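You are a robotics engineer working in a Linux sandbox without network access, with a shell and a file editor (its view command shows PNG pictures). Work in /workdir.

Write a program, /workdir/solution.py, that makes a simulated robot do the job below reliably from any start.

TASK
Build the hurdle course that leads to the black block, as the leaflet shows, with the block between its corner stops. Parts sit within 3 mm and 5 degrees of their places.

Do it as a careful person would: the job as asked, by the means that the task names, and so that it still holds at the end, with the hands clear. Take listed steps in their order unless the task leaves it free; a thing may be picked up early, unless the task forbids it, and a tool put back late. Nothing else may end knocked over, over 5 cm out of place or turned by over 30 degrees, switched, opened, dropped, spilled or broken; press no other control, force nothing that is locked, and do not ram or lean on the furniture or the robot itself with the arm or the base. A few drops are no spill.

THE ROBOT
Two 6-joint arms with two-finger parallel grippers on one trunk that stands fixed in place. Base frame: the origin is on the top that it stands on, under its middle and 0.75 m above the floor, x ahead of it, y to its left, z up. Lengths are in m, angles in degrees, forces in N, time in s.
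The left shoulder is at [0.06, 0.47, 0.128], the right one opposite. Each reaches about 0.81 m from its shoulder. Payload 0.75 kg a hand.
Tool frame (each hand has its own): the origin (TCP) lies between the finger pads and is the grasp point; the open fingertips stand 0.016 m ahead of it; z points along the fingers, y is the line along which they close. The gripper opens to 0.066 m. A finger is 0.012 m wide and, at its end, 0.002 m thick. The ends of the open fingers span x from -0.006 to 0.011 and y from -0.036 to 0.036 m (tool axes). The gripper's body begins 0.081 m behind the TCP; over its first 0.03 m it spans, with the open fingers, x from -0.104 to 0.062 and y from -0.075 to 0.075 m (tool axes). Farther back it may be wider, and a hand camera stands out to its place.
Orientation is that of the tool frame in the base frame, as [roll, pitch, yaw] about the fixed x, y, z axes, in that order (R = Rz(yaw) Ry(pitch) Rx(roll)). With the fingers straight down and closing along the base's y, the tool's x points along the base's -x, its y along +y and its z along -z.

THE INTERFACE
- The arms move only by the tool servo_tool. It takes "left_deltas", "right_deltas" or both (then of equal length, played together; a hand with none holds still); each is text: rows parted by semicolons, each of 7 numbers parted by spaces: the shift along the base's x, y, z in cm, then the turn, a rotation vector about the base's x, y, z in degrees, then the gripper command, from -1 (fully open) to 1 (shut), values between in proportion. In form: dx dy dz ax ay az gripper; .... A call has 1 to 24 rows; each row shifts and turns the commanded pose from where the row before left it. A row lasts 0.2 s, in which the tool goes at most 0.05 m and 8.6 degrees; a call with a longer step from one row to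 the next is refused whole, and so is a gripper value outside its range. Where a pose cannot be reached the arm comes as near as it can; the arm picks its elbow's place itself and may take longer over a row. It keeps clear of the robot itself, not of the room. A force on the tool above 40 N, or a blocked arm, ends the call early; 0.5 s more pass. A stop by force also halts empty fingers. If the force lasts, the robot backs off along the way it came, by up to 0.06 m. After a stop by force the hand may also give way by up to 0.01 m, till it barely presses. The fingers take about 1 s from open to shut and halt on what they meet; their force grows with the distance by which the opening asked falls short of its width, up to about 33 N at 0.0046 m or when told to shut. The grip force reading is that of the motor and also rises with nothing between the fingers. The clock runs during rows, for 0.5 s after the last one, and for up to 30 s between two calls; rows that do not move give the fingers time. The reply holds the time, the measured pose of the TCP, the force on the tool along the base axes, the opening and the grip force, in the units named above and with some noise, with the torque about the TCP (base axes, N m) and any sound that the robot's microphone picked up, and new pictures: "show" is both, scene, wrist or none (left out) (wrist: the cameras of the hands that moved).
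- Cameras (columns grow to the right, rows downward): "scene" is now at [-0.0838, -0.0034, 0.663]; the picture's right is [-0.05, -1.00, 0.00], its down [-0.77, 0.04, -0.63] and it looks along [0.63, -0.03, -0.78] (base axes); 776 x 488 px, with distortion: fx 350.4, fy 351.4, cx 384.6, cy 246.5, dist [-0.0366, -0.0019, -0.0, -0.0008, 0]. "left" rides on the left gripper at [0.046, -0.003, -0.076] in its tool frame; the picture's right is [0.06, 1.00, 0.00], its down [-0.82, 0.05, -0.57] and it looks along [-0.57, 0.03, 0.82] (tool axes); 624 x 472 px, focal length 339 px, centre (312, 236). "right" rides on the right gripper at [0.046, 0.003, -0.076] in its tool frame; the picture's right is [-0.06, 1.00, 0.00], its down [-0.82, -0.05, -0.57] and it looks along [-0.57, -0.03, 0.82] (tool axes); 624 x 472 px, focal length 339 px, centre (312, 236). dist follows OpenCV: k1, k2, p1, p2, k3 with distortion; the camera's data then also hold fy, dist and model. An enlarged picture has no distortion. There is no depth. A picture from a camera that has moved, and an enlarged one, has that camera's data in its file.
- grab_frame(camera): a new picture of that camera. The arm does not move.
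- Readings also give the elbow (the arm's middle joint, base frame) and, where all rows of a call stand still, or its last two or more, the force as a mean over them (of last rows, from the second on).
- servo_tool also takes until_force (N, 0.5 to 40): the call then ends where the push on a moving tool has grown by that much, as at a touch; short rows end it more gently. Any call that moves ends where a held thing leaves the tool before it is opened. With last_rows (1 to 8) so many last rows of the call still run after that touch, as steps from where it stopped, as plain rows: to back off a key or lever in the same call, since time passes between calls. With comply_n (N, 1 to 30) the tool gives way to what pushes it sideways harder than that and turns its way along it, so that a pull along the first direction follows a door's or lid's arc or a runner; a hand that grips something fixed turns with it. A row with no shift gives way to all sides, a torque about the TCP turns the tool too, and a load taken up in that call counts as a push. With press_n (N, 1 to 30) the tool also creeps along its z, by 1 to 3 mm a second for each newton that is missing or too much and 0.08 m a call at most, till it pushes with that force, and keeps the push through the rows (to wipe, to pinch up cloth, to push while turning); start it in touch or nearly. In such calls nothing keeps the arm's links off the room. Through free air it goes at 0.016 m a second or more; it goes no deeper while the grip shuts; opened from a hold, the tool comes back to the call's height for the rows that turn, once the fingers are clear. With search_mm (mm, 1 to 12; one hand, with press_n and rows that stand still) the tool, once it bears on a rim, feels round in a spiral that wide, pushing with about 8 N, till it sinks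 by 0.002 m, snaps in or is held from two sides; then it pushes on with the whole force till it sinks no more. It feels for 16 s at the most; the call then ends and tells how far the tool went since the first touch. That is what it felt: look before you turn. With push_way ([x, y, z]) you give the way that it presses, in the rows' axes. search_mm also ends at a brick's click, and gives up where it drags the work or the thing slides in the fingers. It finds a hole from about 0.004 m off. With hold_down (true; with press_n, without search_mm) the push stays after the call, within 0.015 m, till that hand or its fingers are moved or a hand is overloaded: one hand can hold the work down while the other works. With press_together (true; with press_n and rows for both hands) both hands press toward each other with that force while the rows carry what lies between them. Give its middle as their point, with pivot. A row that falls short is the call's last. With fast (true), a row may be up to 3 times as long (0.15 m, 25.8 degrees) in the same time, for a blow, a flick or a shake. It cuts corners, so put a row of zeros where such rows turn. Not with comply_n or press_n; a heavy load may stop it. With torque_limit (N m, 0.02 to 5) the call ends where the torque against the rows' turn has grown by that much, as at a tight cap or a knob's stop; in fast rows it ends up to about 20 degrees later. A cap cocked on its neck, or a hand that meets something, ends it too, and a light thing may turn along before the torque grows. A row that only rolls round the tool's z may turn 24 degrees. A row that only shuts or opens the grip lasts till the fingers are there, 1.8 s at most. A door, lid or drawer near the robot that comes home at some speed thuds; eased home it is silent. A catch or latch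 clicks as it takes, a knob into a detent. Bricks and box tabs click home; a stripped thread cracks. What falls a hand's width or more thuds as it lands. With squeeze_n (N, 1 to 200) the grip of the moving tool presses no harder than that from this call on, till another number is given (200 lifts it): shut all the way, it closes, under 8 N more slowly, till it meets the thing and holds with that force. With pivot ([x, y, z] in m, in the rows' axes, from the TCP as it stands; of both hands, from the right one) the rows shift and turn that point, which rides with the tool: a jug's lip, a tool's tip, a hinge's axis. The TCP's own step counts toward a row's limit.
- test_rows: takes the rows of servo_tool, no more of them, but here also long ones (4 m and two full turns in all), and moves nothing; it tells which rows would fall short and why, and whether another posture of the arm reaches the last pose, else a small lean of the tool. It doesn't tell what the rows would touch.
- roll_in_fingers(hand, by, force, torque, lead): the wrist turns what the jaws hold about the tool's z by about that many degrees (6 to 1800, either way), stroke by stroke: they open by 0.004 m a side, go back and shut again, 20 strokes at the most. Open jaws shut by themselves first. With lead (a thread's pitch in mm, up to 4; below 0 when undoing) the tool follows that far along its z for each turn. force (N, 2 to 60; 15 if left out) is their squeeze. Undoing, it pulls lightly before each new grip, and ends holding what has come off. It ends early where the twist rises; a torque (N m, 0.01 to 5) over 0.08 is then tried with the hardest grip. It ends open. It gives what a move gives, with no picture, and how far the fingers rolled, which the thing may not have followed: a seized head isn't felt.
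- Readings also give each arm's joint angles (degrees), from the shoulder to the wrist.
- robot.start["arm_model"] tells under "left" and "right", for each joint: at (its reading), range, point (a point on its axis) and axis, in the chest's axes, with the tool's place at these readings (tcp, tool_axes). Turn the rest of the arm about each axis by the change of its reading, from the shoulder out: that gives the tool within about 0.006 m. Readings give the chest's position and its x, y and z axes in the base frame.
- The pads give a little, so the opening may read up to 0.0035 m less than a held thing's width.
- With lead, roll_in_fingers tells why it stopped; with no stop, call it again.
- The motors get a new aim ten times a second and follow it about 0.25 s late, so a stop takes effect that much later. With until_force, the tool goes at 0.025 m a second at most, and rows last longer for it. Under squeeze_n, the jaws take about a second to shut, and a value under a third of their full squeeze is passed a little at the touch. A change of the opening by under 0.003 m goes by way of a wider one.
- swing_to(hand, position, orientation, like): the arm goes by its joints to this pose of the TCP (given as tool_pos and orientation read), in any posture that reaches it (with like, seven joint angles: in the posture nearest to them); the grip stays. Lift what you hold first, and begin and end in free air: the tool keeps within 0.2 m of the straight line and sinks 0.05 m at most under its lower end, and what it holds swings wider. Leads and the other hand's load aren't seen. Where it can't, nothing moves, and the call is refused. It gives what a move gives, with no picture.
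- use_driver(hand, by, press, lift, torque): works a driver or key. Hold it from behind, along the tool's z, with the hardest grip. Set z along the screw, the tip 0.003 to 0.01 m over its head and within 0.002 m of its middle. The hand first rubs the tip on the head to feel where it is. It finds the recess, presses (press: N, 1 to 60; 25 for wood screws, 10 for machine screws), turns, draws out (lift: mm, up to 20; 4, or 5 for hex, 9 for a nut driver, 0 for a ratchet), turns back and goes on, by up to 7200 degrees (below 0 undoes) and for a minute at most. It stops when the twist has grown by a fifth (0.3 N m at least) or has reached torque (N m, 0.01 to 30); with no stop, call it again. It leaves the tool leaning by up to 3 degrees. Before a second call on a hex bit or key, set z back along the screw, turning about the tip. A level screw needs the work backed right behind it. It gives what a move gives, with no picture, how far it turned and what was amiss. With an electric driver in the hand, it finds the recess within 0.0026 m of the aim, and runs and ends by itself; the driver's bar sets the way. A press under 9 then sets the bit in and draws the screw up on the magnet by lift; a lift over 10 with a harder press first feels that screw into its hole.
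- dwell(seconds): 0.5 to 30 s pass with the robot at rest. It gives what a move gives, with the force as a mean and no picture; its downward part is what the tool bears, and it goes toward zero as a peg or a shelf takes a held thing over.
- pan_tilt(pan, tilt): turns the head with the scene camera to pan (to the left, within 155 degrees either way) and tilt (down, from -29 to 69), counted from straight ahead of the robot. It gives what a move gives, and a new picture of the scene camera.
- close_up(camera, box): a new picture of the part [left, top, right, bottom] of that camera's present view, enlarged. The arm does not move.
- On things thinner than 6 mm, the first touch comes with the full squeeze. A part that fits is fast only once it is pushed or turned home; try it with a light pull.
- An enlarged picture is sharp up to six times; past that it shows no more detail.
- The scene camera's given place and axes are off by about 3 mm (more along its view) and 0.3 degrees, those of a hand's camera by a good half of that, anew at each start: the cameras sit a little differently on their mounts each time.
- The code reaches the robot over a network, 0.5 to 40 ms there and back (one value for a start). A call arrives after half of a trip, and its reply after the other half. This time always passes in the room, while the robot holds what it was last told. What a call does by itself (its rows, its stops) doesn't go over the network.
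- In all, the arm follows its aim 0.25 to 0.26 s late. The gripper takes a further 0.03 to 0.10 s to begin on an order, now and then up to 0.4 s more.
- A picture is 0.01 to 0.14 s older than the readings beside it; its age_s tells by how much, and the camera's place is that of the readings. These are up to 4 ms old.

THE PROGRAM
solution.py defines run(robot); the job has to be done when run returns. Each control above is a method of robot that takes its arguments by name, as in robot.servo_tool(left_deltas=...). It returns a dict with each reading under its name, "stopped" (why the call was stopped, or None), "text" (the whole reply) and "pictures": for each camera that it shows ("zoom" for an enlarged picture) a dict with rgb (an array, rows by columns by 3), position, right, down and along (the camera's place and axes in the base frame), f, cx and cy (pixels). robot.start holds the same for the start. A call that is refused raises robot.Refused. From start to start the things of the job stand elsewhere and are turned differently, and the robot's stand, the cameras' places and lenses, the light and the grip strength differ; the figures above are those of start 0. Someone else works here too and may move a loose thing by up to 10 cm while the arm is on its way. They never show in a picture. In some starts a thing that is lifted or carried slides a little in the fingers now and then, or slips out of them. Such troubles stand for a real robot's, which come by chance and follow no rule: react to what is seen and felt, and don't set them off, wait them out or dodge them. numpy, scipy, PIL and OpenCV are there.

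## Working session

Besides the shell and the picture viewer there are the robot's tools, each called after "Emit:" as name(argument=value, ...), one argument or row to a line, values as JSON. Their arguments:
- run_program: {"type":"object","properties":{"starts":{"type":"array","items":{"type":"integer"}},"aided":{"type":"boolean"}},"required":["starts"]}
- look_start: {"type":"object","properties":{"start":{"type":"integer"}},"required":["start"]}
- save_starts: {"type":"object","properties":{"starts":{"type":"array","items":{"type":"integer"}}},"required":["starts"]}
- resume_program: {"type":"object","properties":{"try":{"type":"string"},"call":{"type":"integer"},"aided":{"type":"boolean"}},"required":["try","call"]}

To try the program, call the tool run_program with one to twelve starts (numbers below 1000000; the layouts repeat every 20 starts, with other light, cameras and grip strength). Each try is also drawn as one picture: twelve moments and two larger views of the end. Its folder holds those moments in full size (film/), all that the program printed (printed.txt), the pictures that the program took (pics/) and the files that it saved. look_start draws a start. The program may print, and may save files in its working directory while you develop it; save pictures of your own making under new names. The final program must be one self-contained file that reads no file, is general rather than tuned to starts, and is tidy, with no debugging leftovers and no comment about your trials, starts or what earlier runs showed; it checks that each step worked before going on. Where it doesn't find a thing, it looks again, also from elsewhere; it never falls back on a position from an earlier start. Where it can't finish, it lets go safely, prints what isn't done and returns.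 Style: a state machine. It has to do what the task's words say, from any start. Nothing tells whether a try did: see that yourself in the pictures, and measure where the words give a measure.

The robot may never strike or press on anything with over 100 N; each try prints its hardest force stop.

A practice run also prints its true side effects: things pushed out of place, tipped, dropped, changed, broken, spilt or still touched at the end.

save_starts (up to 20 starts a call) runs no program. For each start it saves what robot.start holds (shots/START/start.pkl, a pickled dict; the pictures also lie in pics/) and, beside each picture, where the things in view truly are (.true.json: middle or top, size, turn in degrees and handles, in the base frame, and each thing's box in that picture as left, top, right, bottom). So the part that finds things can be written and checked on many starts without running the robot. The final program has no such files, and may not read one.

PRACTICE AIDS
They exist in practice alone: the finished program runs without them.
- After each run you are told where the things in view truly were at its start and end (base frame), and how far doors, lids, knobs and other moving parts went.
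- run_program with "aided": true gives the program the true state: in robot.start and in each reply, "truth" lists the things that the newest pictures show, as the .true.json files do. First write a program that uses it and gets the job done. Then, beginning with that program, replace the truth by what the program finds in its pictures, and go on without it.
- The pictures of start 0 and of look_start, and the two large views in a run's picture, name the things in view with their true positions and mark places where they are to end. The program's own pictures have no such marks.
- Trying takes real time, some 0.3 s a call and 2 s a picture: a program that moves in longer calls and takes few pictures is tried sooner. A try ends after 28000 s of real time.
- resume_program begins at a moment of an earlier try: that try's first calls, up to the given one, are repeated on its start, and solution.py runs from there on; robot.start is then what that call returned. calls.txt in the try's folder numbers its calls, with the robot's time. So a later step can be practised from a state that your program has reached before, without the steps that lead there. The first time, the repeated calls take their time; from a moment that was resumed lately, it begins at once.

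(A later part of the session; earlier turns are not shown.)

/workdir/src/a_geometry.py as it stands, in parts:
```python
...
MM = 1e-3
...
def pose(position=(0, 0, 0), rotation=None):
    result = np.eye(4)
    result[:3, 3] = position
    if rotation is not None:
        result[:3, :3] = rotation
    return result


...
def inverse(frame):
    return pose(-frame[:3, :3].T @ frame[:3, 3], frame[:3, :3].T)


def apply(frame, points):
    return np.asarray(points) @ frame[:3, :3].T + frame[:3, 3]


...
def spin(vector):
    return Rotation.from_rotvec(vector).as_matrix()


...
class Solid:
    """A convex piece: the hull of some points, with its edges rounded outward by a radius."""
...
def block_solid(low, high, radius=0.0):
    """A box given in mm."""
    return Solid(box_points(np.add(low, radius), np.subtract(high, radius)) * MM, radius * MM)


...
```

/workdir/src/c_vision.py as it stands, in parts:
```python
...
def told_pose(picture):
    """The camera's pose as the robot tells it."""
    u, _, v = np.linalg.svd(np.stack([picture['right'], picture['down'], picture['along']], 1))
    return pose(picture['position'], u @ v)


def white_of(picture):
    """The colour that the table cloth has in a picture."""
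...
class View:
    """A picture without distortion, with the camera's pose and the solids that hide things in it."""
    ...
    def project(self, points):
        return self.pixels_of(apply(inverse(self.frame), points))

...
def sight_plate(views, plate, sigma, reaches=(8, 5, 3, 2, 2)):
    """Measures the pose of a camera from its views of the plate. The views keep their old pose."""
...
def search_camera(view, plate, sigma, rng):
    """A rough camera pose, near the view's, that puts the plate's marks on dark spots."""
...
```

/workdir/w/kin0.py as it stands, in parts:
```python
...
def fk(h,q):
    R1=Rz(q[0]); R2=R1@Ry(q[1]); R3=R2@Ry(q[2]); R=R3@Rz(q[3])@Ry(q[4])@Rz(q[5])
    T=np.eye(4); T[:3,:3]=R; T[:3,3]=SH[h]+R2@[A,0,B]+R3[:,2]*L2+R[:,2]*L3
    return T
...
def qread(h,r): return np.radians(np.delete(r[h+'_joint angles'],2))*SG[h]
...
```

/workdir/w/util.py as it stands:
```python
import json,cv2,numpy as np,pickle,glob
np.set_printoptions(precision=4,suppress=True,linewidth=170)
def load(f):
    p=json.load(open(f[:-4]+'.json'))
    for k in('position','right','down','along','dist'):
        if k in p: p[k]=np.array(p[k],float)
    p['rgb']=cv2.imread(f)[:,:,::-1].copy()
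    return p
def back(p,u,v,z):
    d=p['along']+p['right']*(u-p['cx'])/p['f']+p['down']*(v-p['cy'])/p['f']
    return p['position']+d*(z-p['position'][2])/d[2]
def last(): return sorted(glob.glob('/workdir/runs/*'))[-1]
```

View /workdir/w/a.png

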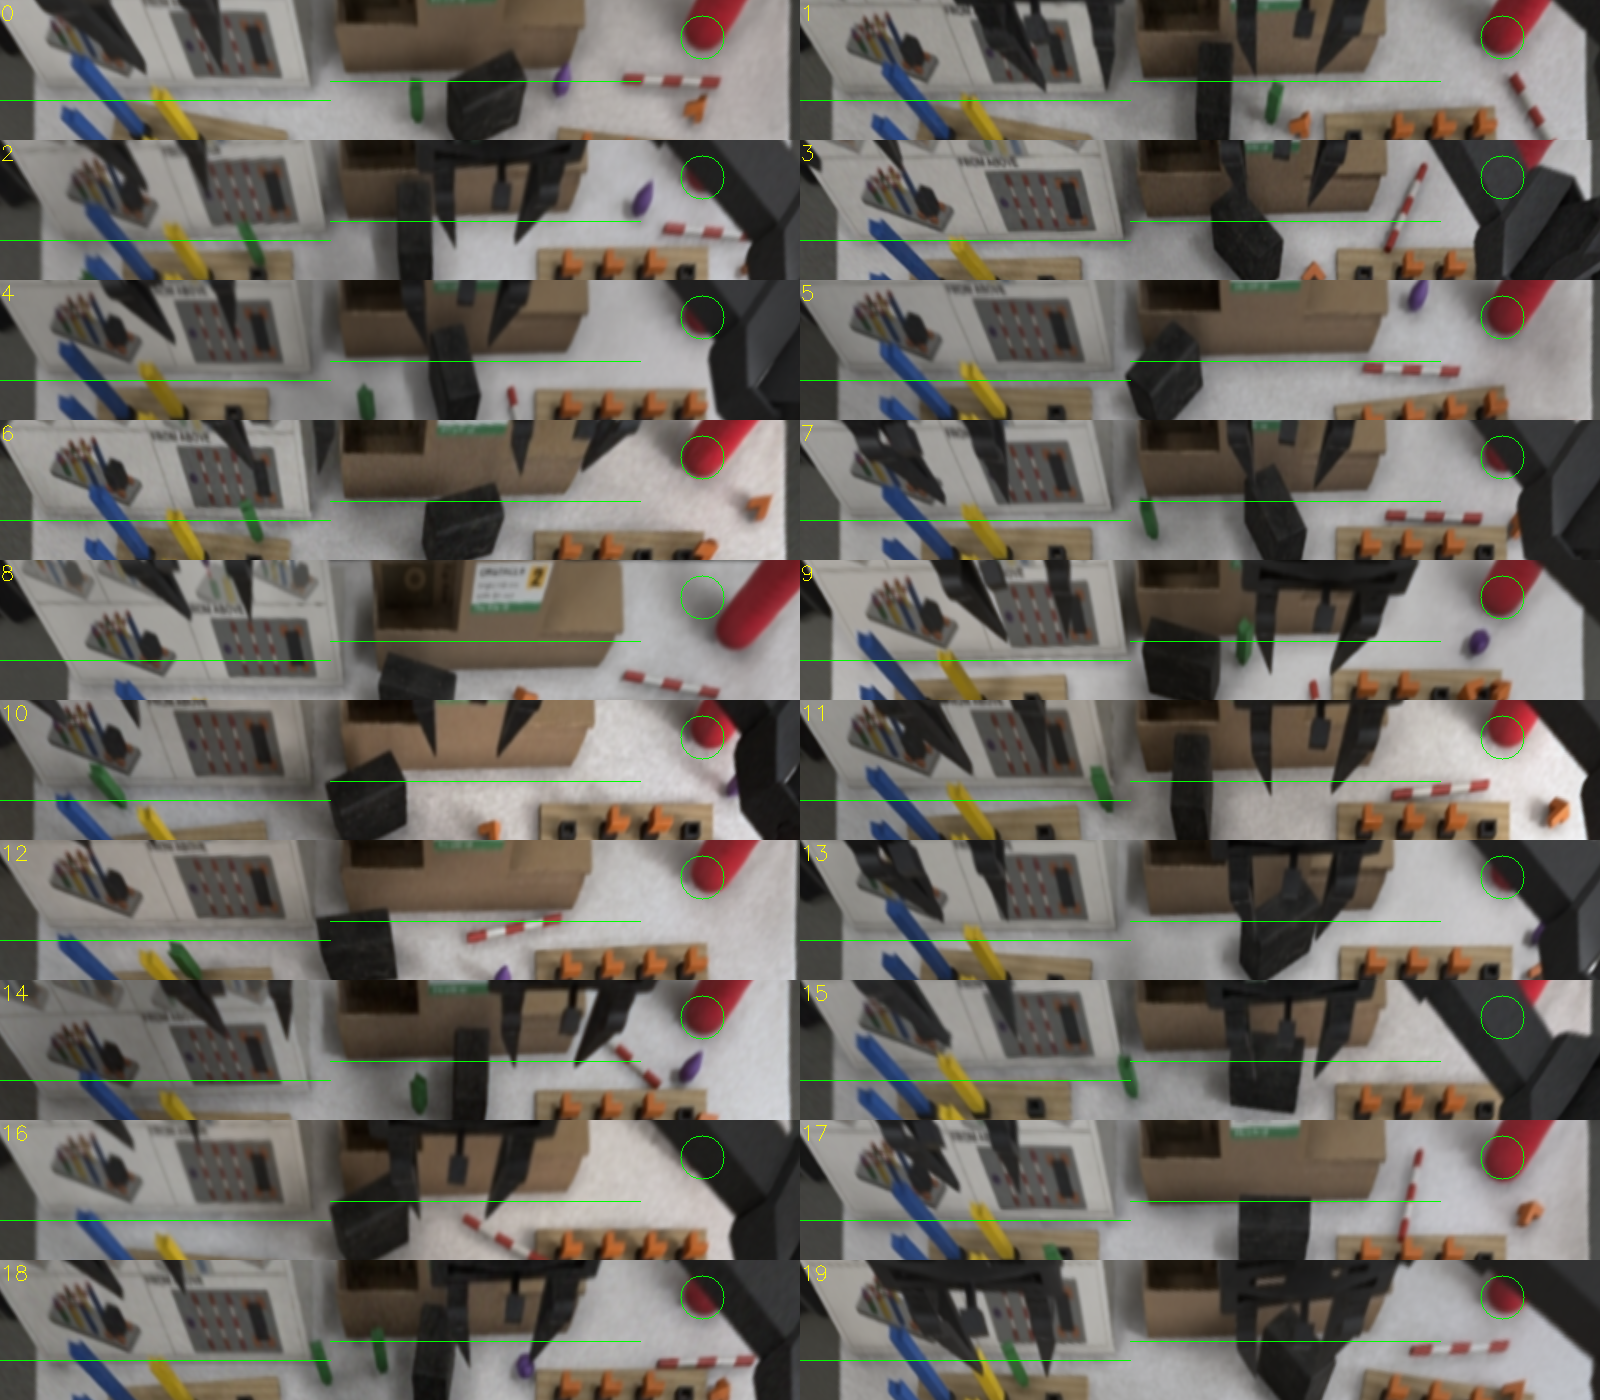

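```bash
cd /workdir/w; cat > t13.py <<'E'
from t9 import *
import kin0
HOLES=[(0,142.2)]+[(s*59,y) for y in(96.2,36.2,-23.8) for s in(-1,1)]+[(s*58.95,y) for y in(-75.2,-140.4) for s in(-1,1)]
exec(open('/workdir/src/c_vision.py').read())
def hand(w):
    S=[]
    for s in(-1,1):
        sec=[(16,-1,5,0,2),(6,-6,10,0,6),(-45,-29,33,0,30),(-58,-34,37,0,32),(-81,-30,33,0,26)]
        S.append(Solid(np.array([(x,s*(w/2+y),z) for z,x0,x1,y0,y1 in sec for x in(x0,x1) for y in(y0,y1)])*MM))
    S+=[block_solid((-36,-75,-115),(38,75,-81)),block_solid((-104,-24,-140),(-30,24,-84)),block_solid((38,-11,-100),(66,11,-72)),block_solid((-40,-38,-225),(40,38,-115))]
    return S
L=pickle.load(open('/workdir/runs/004_start0/log.pkl','rb'))
T=[]; fr=None
for k,n in((0,4),(2,6),(4,9),(6,11)):
    pic=load(f'/workdir/runs/004_start0/pics/{n:03d}_zoom.png'); v=View(pic,told_pose(pic),white_of(pic)); plate=pose((.33,.05,0))
    if fr is None:
        v.frame=search_camera(v,plate,np.array([.005]*6),np.random.default_rng(0)); S=sight_plate([v],plate,[.01]*6); fr=S.frame; print(S.count)
    v.frame=fr
    H=kin0.fk('right',kin0.qread('right',L[k])+np.radians([0.07,-0.07,0.58,0.26,-0.63,-1.61]))
    im=(np.sqrt(v.rgb[:,:,::-1].clip(0))*230).clip(0,255).astype('u1').copy()
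    for s in hand(66):
        cv2.polylines(im,[cv2.convexHull((v.project(apply(H,s.points))*16).astype('i4'))],True,(0,255,0),1,cv2.LINE_AA,4)
    T.append(im[:,180:620] if n!=4 else im[:,180:620])
for n,w in((73,50),(75,16.5)):
    pic=load(f'/workdir/runs/004_start0/pics/{n:03d}_right.png'); X=pose((.0464,.0027,-.0761),spin([-0.4693,-0.4964,1.5745])); v=View(pic,X,white_of(pic))
    im=(np.sqrt(v.rgb[:,:,::-1].clip(0))*230).clip(0,255).astype('u1').copy()
    for s in hand(w)[:2]:
        for a,b in s.ends:
            P=a+(b-a)*np.linspace(0,1,30)[:,None]; P=P[apply(inverse(X),P)[:,2]>0.008]
            if len(P): cv2.polylines(im,[(v.project(P)*16).astype('i4')],False,(0,255,0),1,cv2.LINE_AA,4)
    T.append(np.pad(im[:,92:532],((0,15),(0,0),(0,0))))
cv2.imwrite('a.png',cv2.resize(np.vstack([np.hstack(T[k:k+3]) for k in range(0,6,3)]),None,fx=1.25,fy=1.25))
E
python3 t13.py
```

```text
181
```

View /workdir/w/a.png

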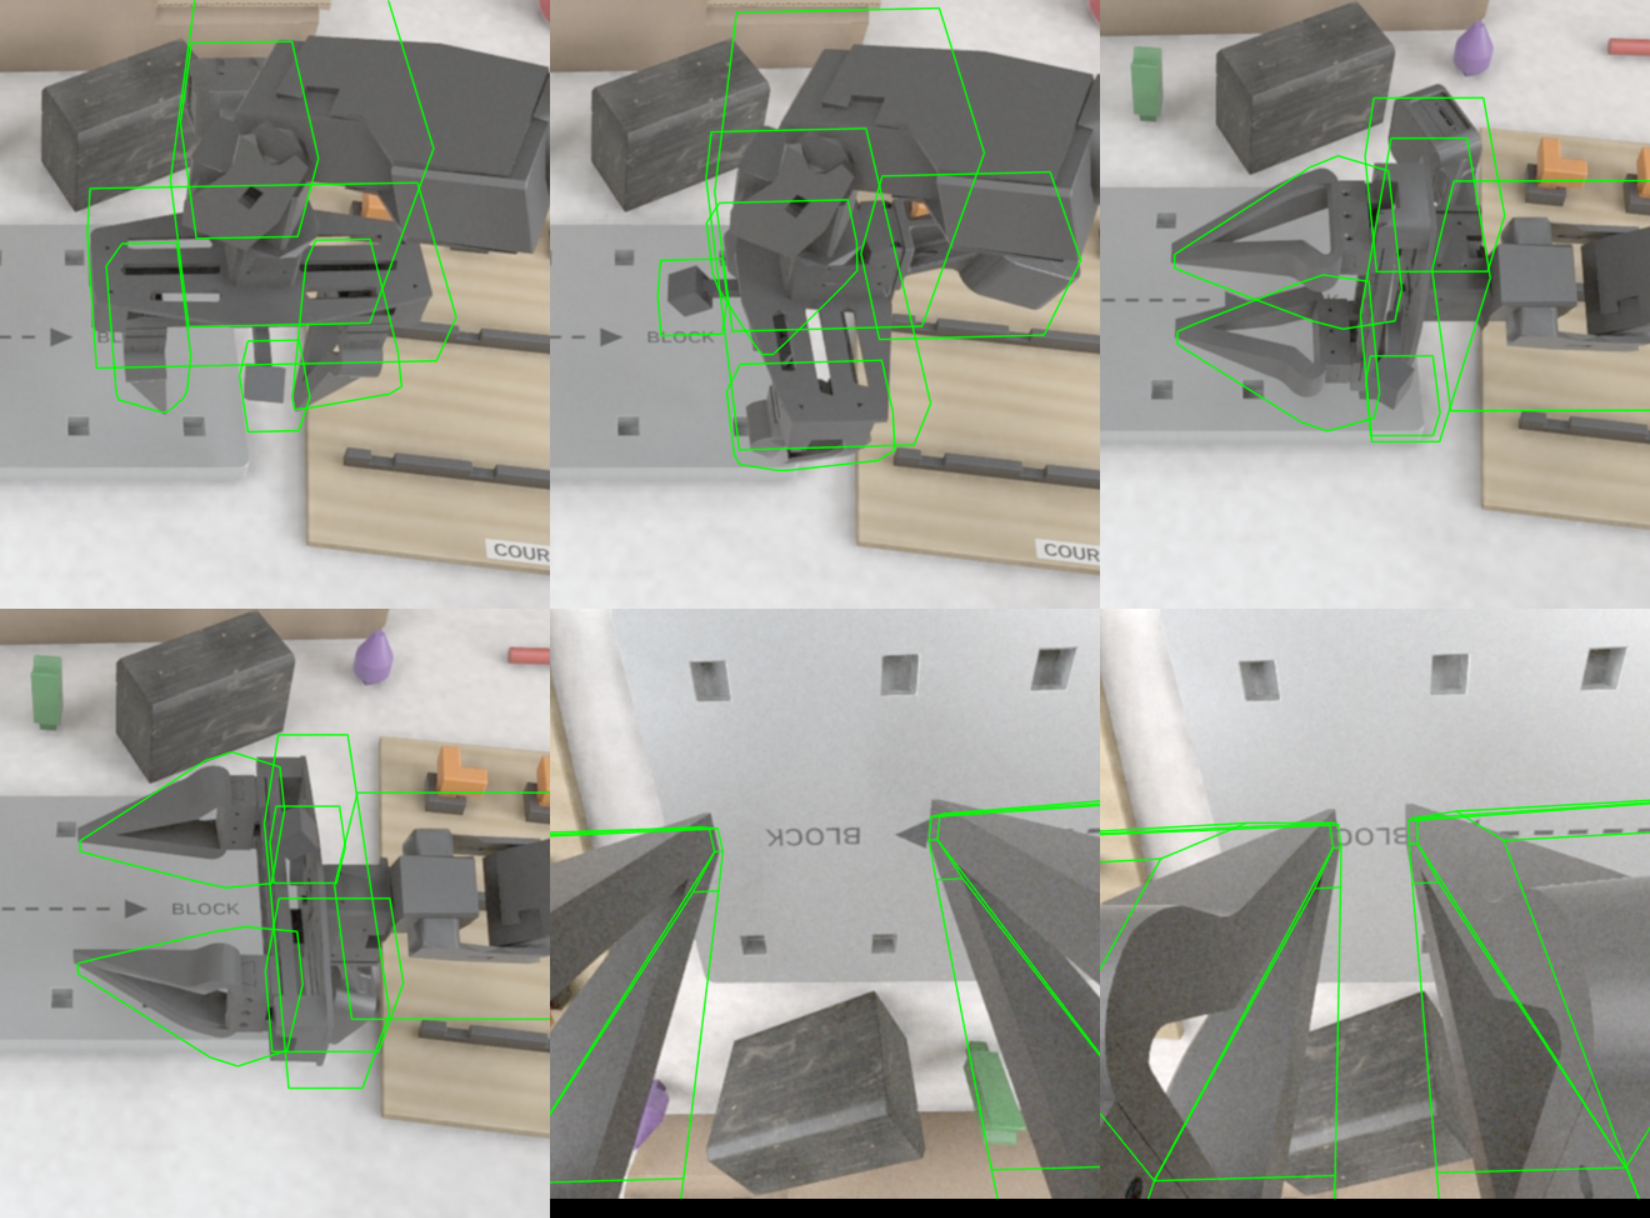

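```bash
cd /workdir && ls -la . src w runs shots/0 | head -150
```

```text
.:
total 40
drwxr-xr-x  8 agent agent 4096 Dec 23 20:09 .
drwxr-xr-x 22 root  root  4096 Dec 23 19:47 ..
drwxr-xr-x  2 agent agent 4096 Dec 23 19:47 pics
drwxr-xr-x 11 agent agent 4096 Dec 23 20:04 runs
drwxr-xr-x 22 agent agent 4096 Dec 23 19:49 shots
-rw-r--r--  1 agent agent 2458 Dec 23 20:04 solution.py
drwxr-xr-x  2 agent agent 4096 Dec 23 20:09 src
drwxr-xr-x  3 agent agent 4096 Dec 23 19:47 start0
drwxr-xr-x  3 agent agent 4096 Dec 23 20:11 w

runs:
total 44
drwxr-xr-x 11 agent agent 4096 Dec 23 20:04 .
drwxr-xr-x  8 agent agent 4096 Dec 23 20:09 ..
drwxr-xr-x  3 agent agent 4096 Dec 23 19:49 002_start1
drwxr-xr-x  4 agent agent 4096 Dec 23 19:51 003_start0
drwxr-xr-x  4 agent agent 4096 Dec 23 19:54 004_start0
drwxr-xr-x  4 agent agent 4096 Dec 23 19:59 005_start0
drwxr-xr-x  4 agent agent 4096 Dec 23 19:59 005_start20
drwxr-xr-x  4 agent agent 4096 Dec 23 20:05 006_start10
drwxr-xr-x  4 agent agent 4096 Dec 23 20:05 006_start18
drwxr-xr-x  4 agent agent 4096 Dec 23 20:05 006_start6
drwxr-xr-x  4 agent agent 4096 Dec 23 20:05 006_start9

shots/0:
total 2852
drwxr-xr-x  3 agent agent    4096 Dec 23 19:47 .
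drwxr-xr-x 22 agent agent    4096 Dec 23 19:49 ..
drwxr-xr-x  2 agent agent    4096 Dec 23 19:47 pics
-rw-r--r--  1 agent agent 2908085 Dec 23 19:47 start.pkl

src:
total 36
drwxr-xr-x 2 agent agent  4096 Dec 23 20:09 .
drwxr-xr-x 8 agent agent  4096 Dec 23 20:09 ..
-rw-r--r-- 1 agent agent  7054 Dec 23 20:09 a_geometry.py
-rw-r--r-- 1 agent agent 16929 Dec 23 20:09 c_vision.py

w:
total 349208
drwxr-xr-x 3 agent agent      4096 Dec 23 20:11 .
drwxr-xr-x 8 agent agent      4096 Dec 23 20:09 ..
drwxr-xr-x 2 agent agent      4096 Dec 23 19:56 __pycache__
-rw-r--r-- 1 agent agent   2128399 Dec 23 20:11 a.png
-rw-r--r-- 1 agent agent   1745686 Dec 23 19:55 b.png
-rw-r--r-- 1 agent agent   1431327 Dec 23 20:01 cal.pkl
-rw-r--r-- 1 agent agent   1465228 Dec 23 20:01 cal2.pkl
-rw-r--r-- 1 agent agent      3479 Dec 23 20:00 free_left.png
-rw-r--r-- 1 agent agent      3359 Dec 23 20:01 free_right.png
-rw-r--r-- 1 agent agent      1428 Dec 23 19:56 kin0.py
-rw-r--r-- 1 agent agent       658 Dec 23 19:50 lst.py
-rw-r--r-- 1 agent agent    131037 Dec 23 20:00 med_left.png
-rw-r--r-- 1 agent agent    109486 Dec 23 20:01 med_right.png
-rw-r--r-- 1 agent agent 339319277 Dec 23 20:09 obs.pkl
-rw-r--r-- 1 agent agent       966 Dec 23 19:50 sheet.py
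-rw-r--r-- 1 agent agent   2301168 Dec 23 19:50 sheet0.png
-rw-r--r-- 1 agent agent   2267735 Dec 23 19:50 sheet12.png
-rw-r--r-- 1 agent agent   2211835 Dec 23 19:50 sheet16.png
-rw-r--r-- 1 agent agent   2211448 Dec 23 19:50 sheet4.png
-rw-r--r-- 1 agent agent   2145215 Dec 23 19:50 sheet8.png
-rw-r--r-- 1 agent agent      1214 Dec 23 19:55 t1.py
-rw-r--r-- 1 agent agent       893 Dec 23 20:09 t10.py
-rw-r--r-- 1 agent agent      1073 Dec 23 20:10 t11.py
-rw-r--r-- 1 agent agent      1453 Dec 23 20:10 t12.py
-rw-r--r-- 1 agent agent      2103 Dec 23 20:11 t13.py
-rw-r--r-- 1 agent agent       857 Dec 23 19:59 t2.py
-rw-r--r-- 1 agent agent      1540 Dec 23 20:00 t3.py
-rw-r--r-- 1 agent agent      1916 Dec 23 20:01 t4.py
-rw-r--r-- 1 agent agent      1552 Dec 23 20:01 t5.py
-rw-r--r-- 1 agent agent      2089 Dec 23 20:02 t6.py
-rw-r--r-- 1 agent agent       580 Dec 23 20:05 t7.py
-rw-r--r-- 1 agent agent      1183 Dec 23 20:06 t8.py
-rw-r--r-- 1 agent agent      2735 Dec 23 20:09 t9.py
-rw-r--r-- 1 agent agent       634 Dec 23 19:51 tile.py
-rw-r--r-- 1 agent agent       518 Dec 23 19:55 util.py
-rw-r--r-- 1 agent agent      4411 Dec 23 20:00 vis0.py
```

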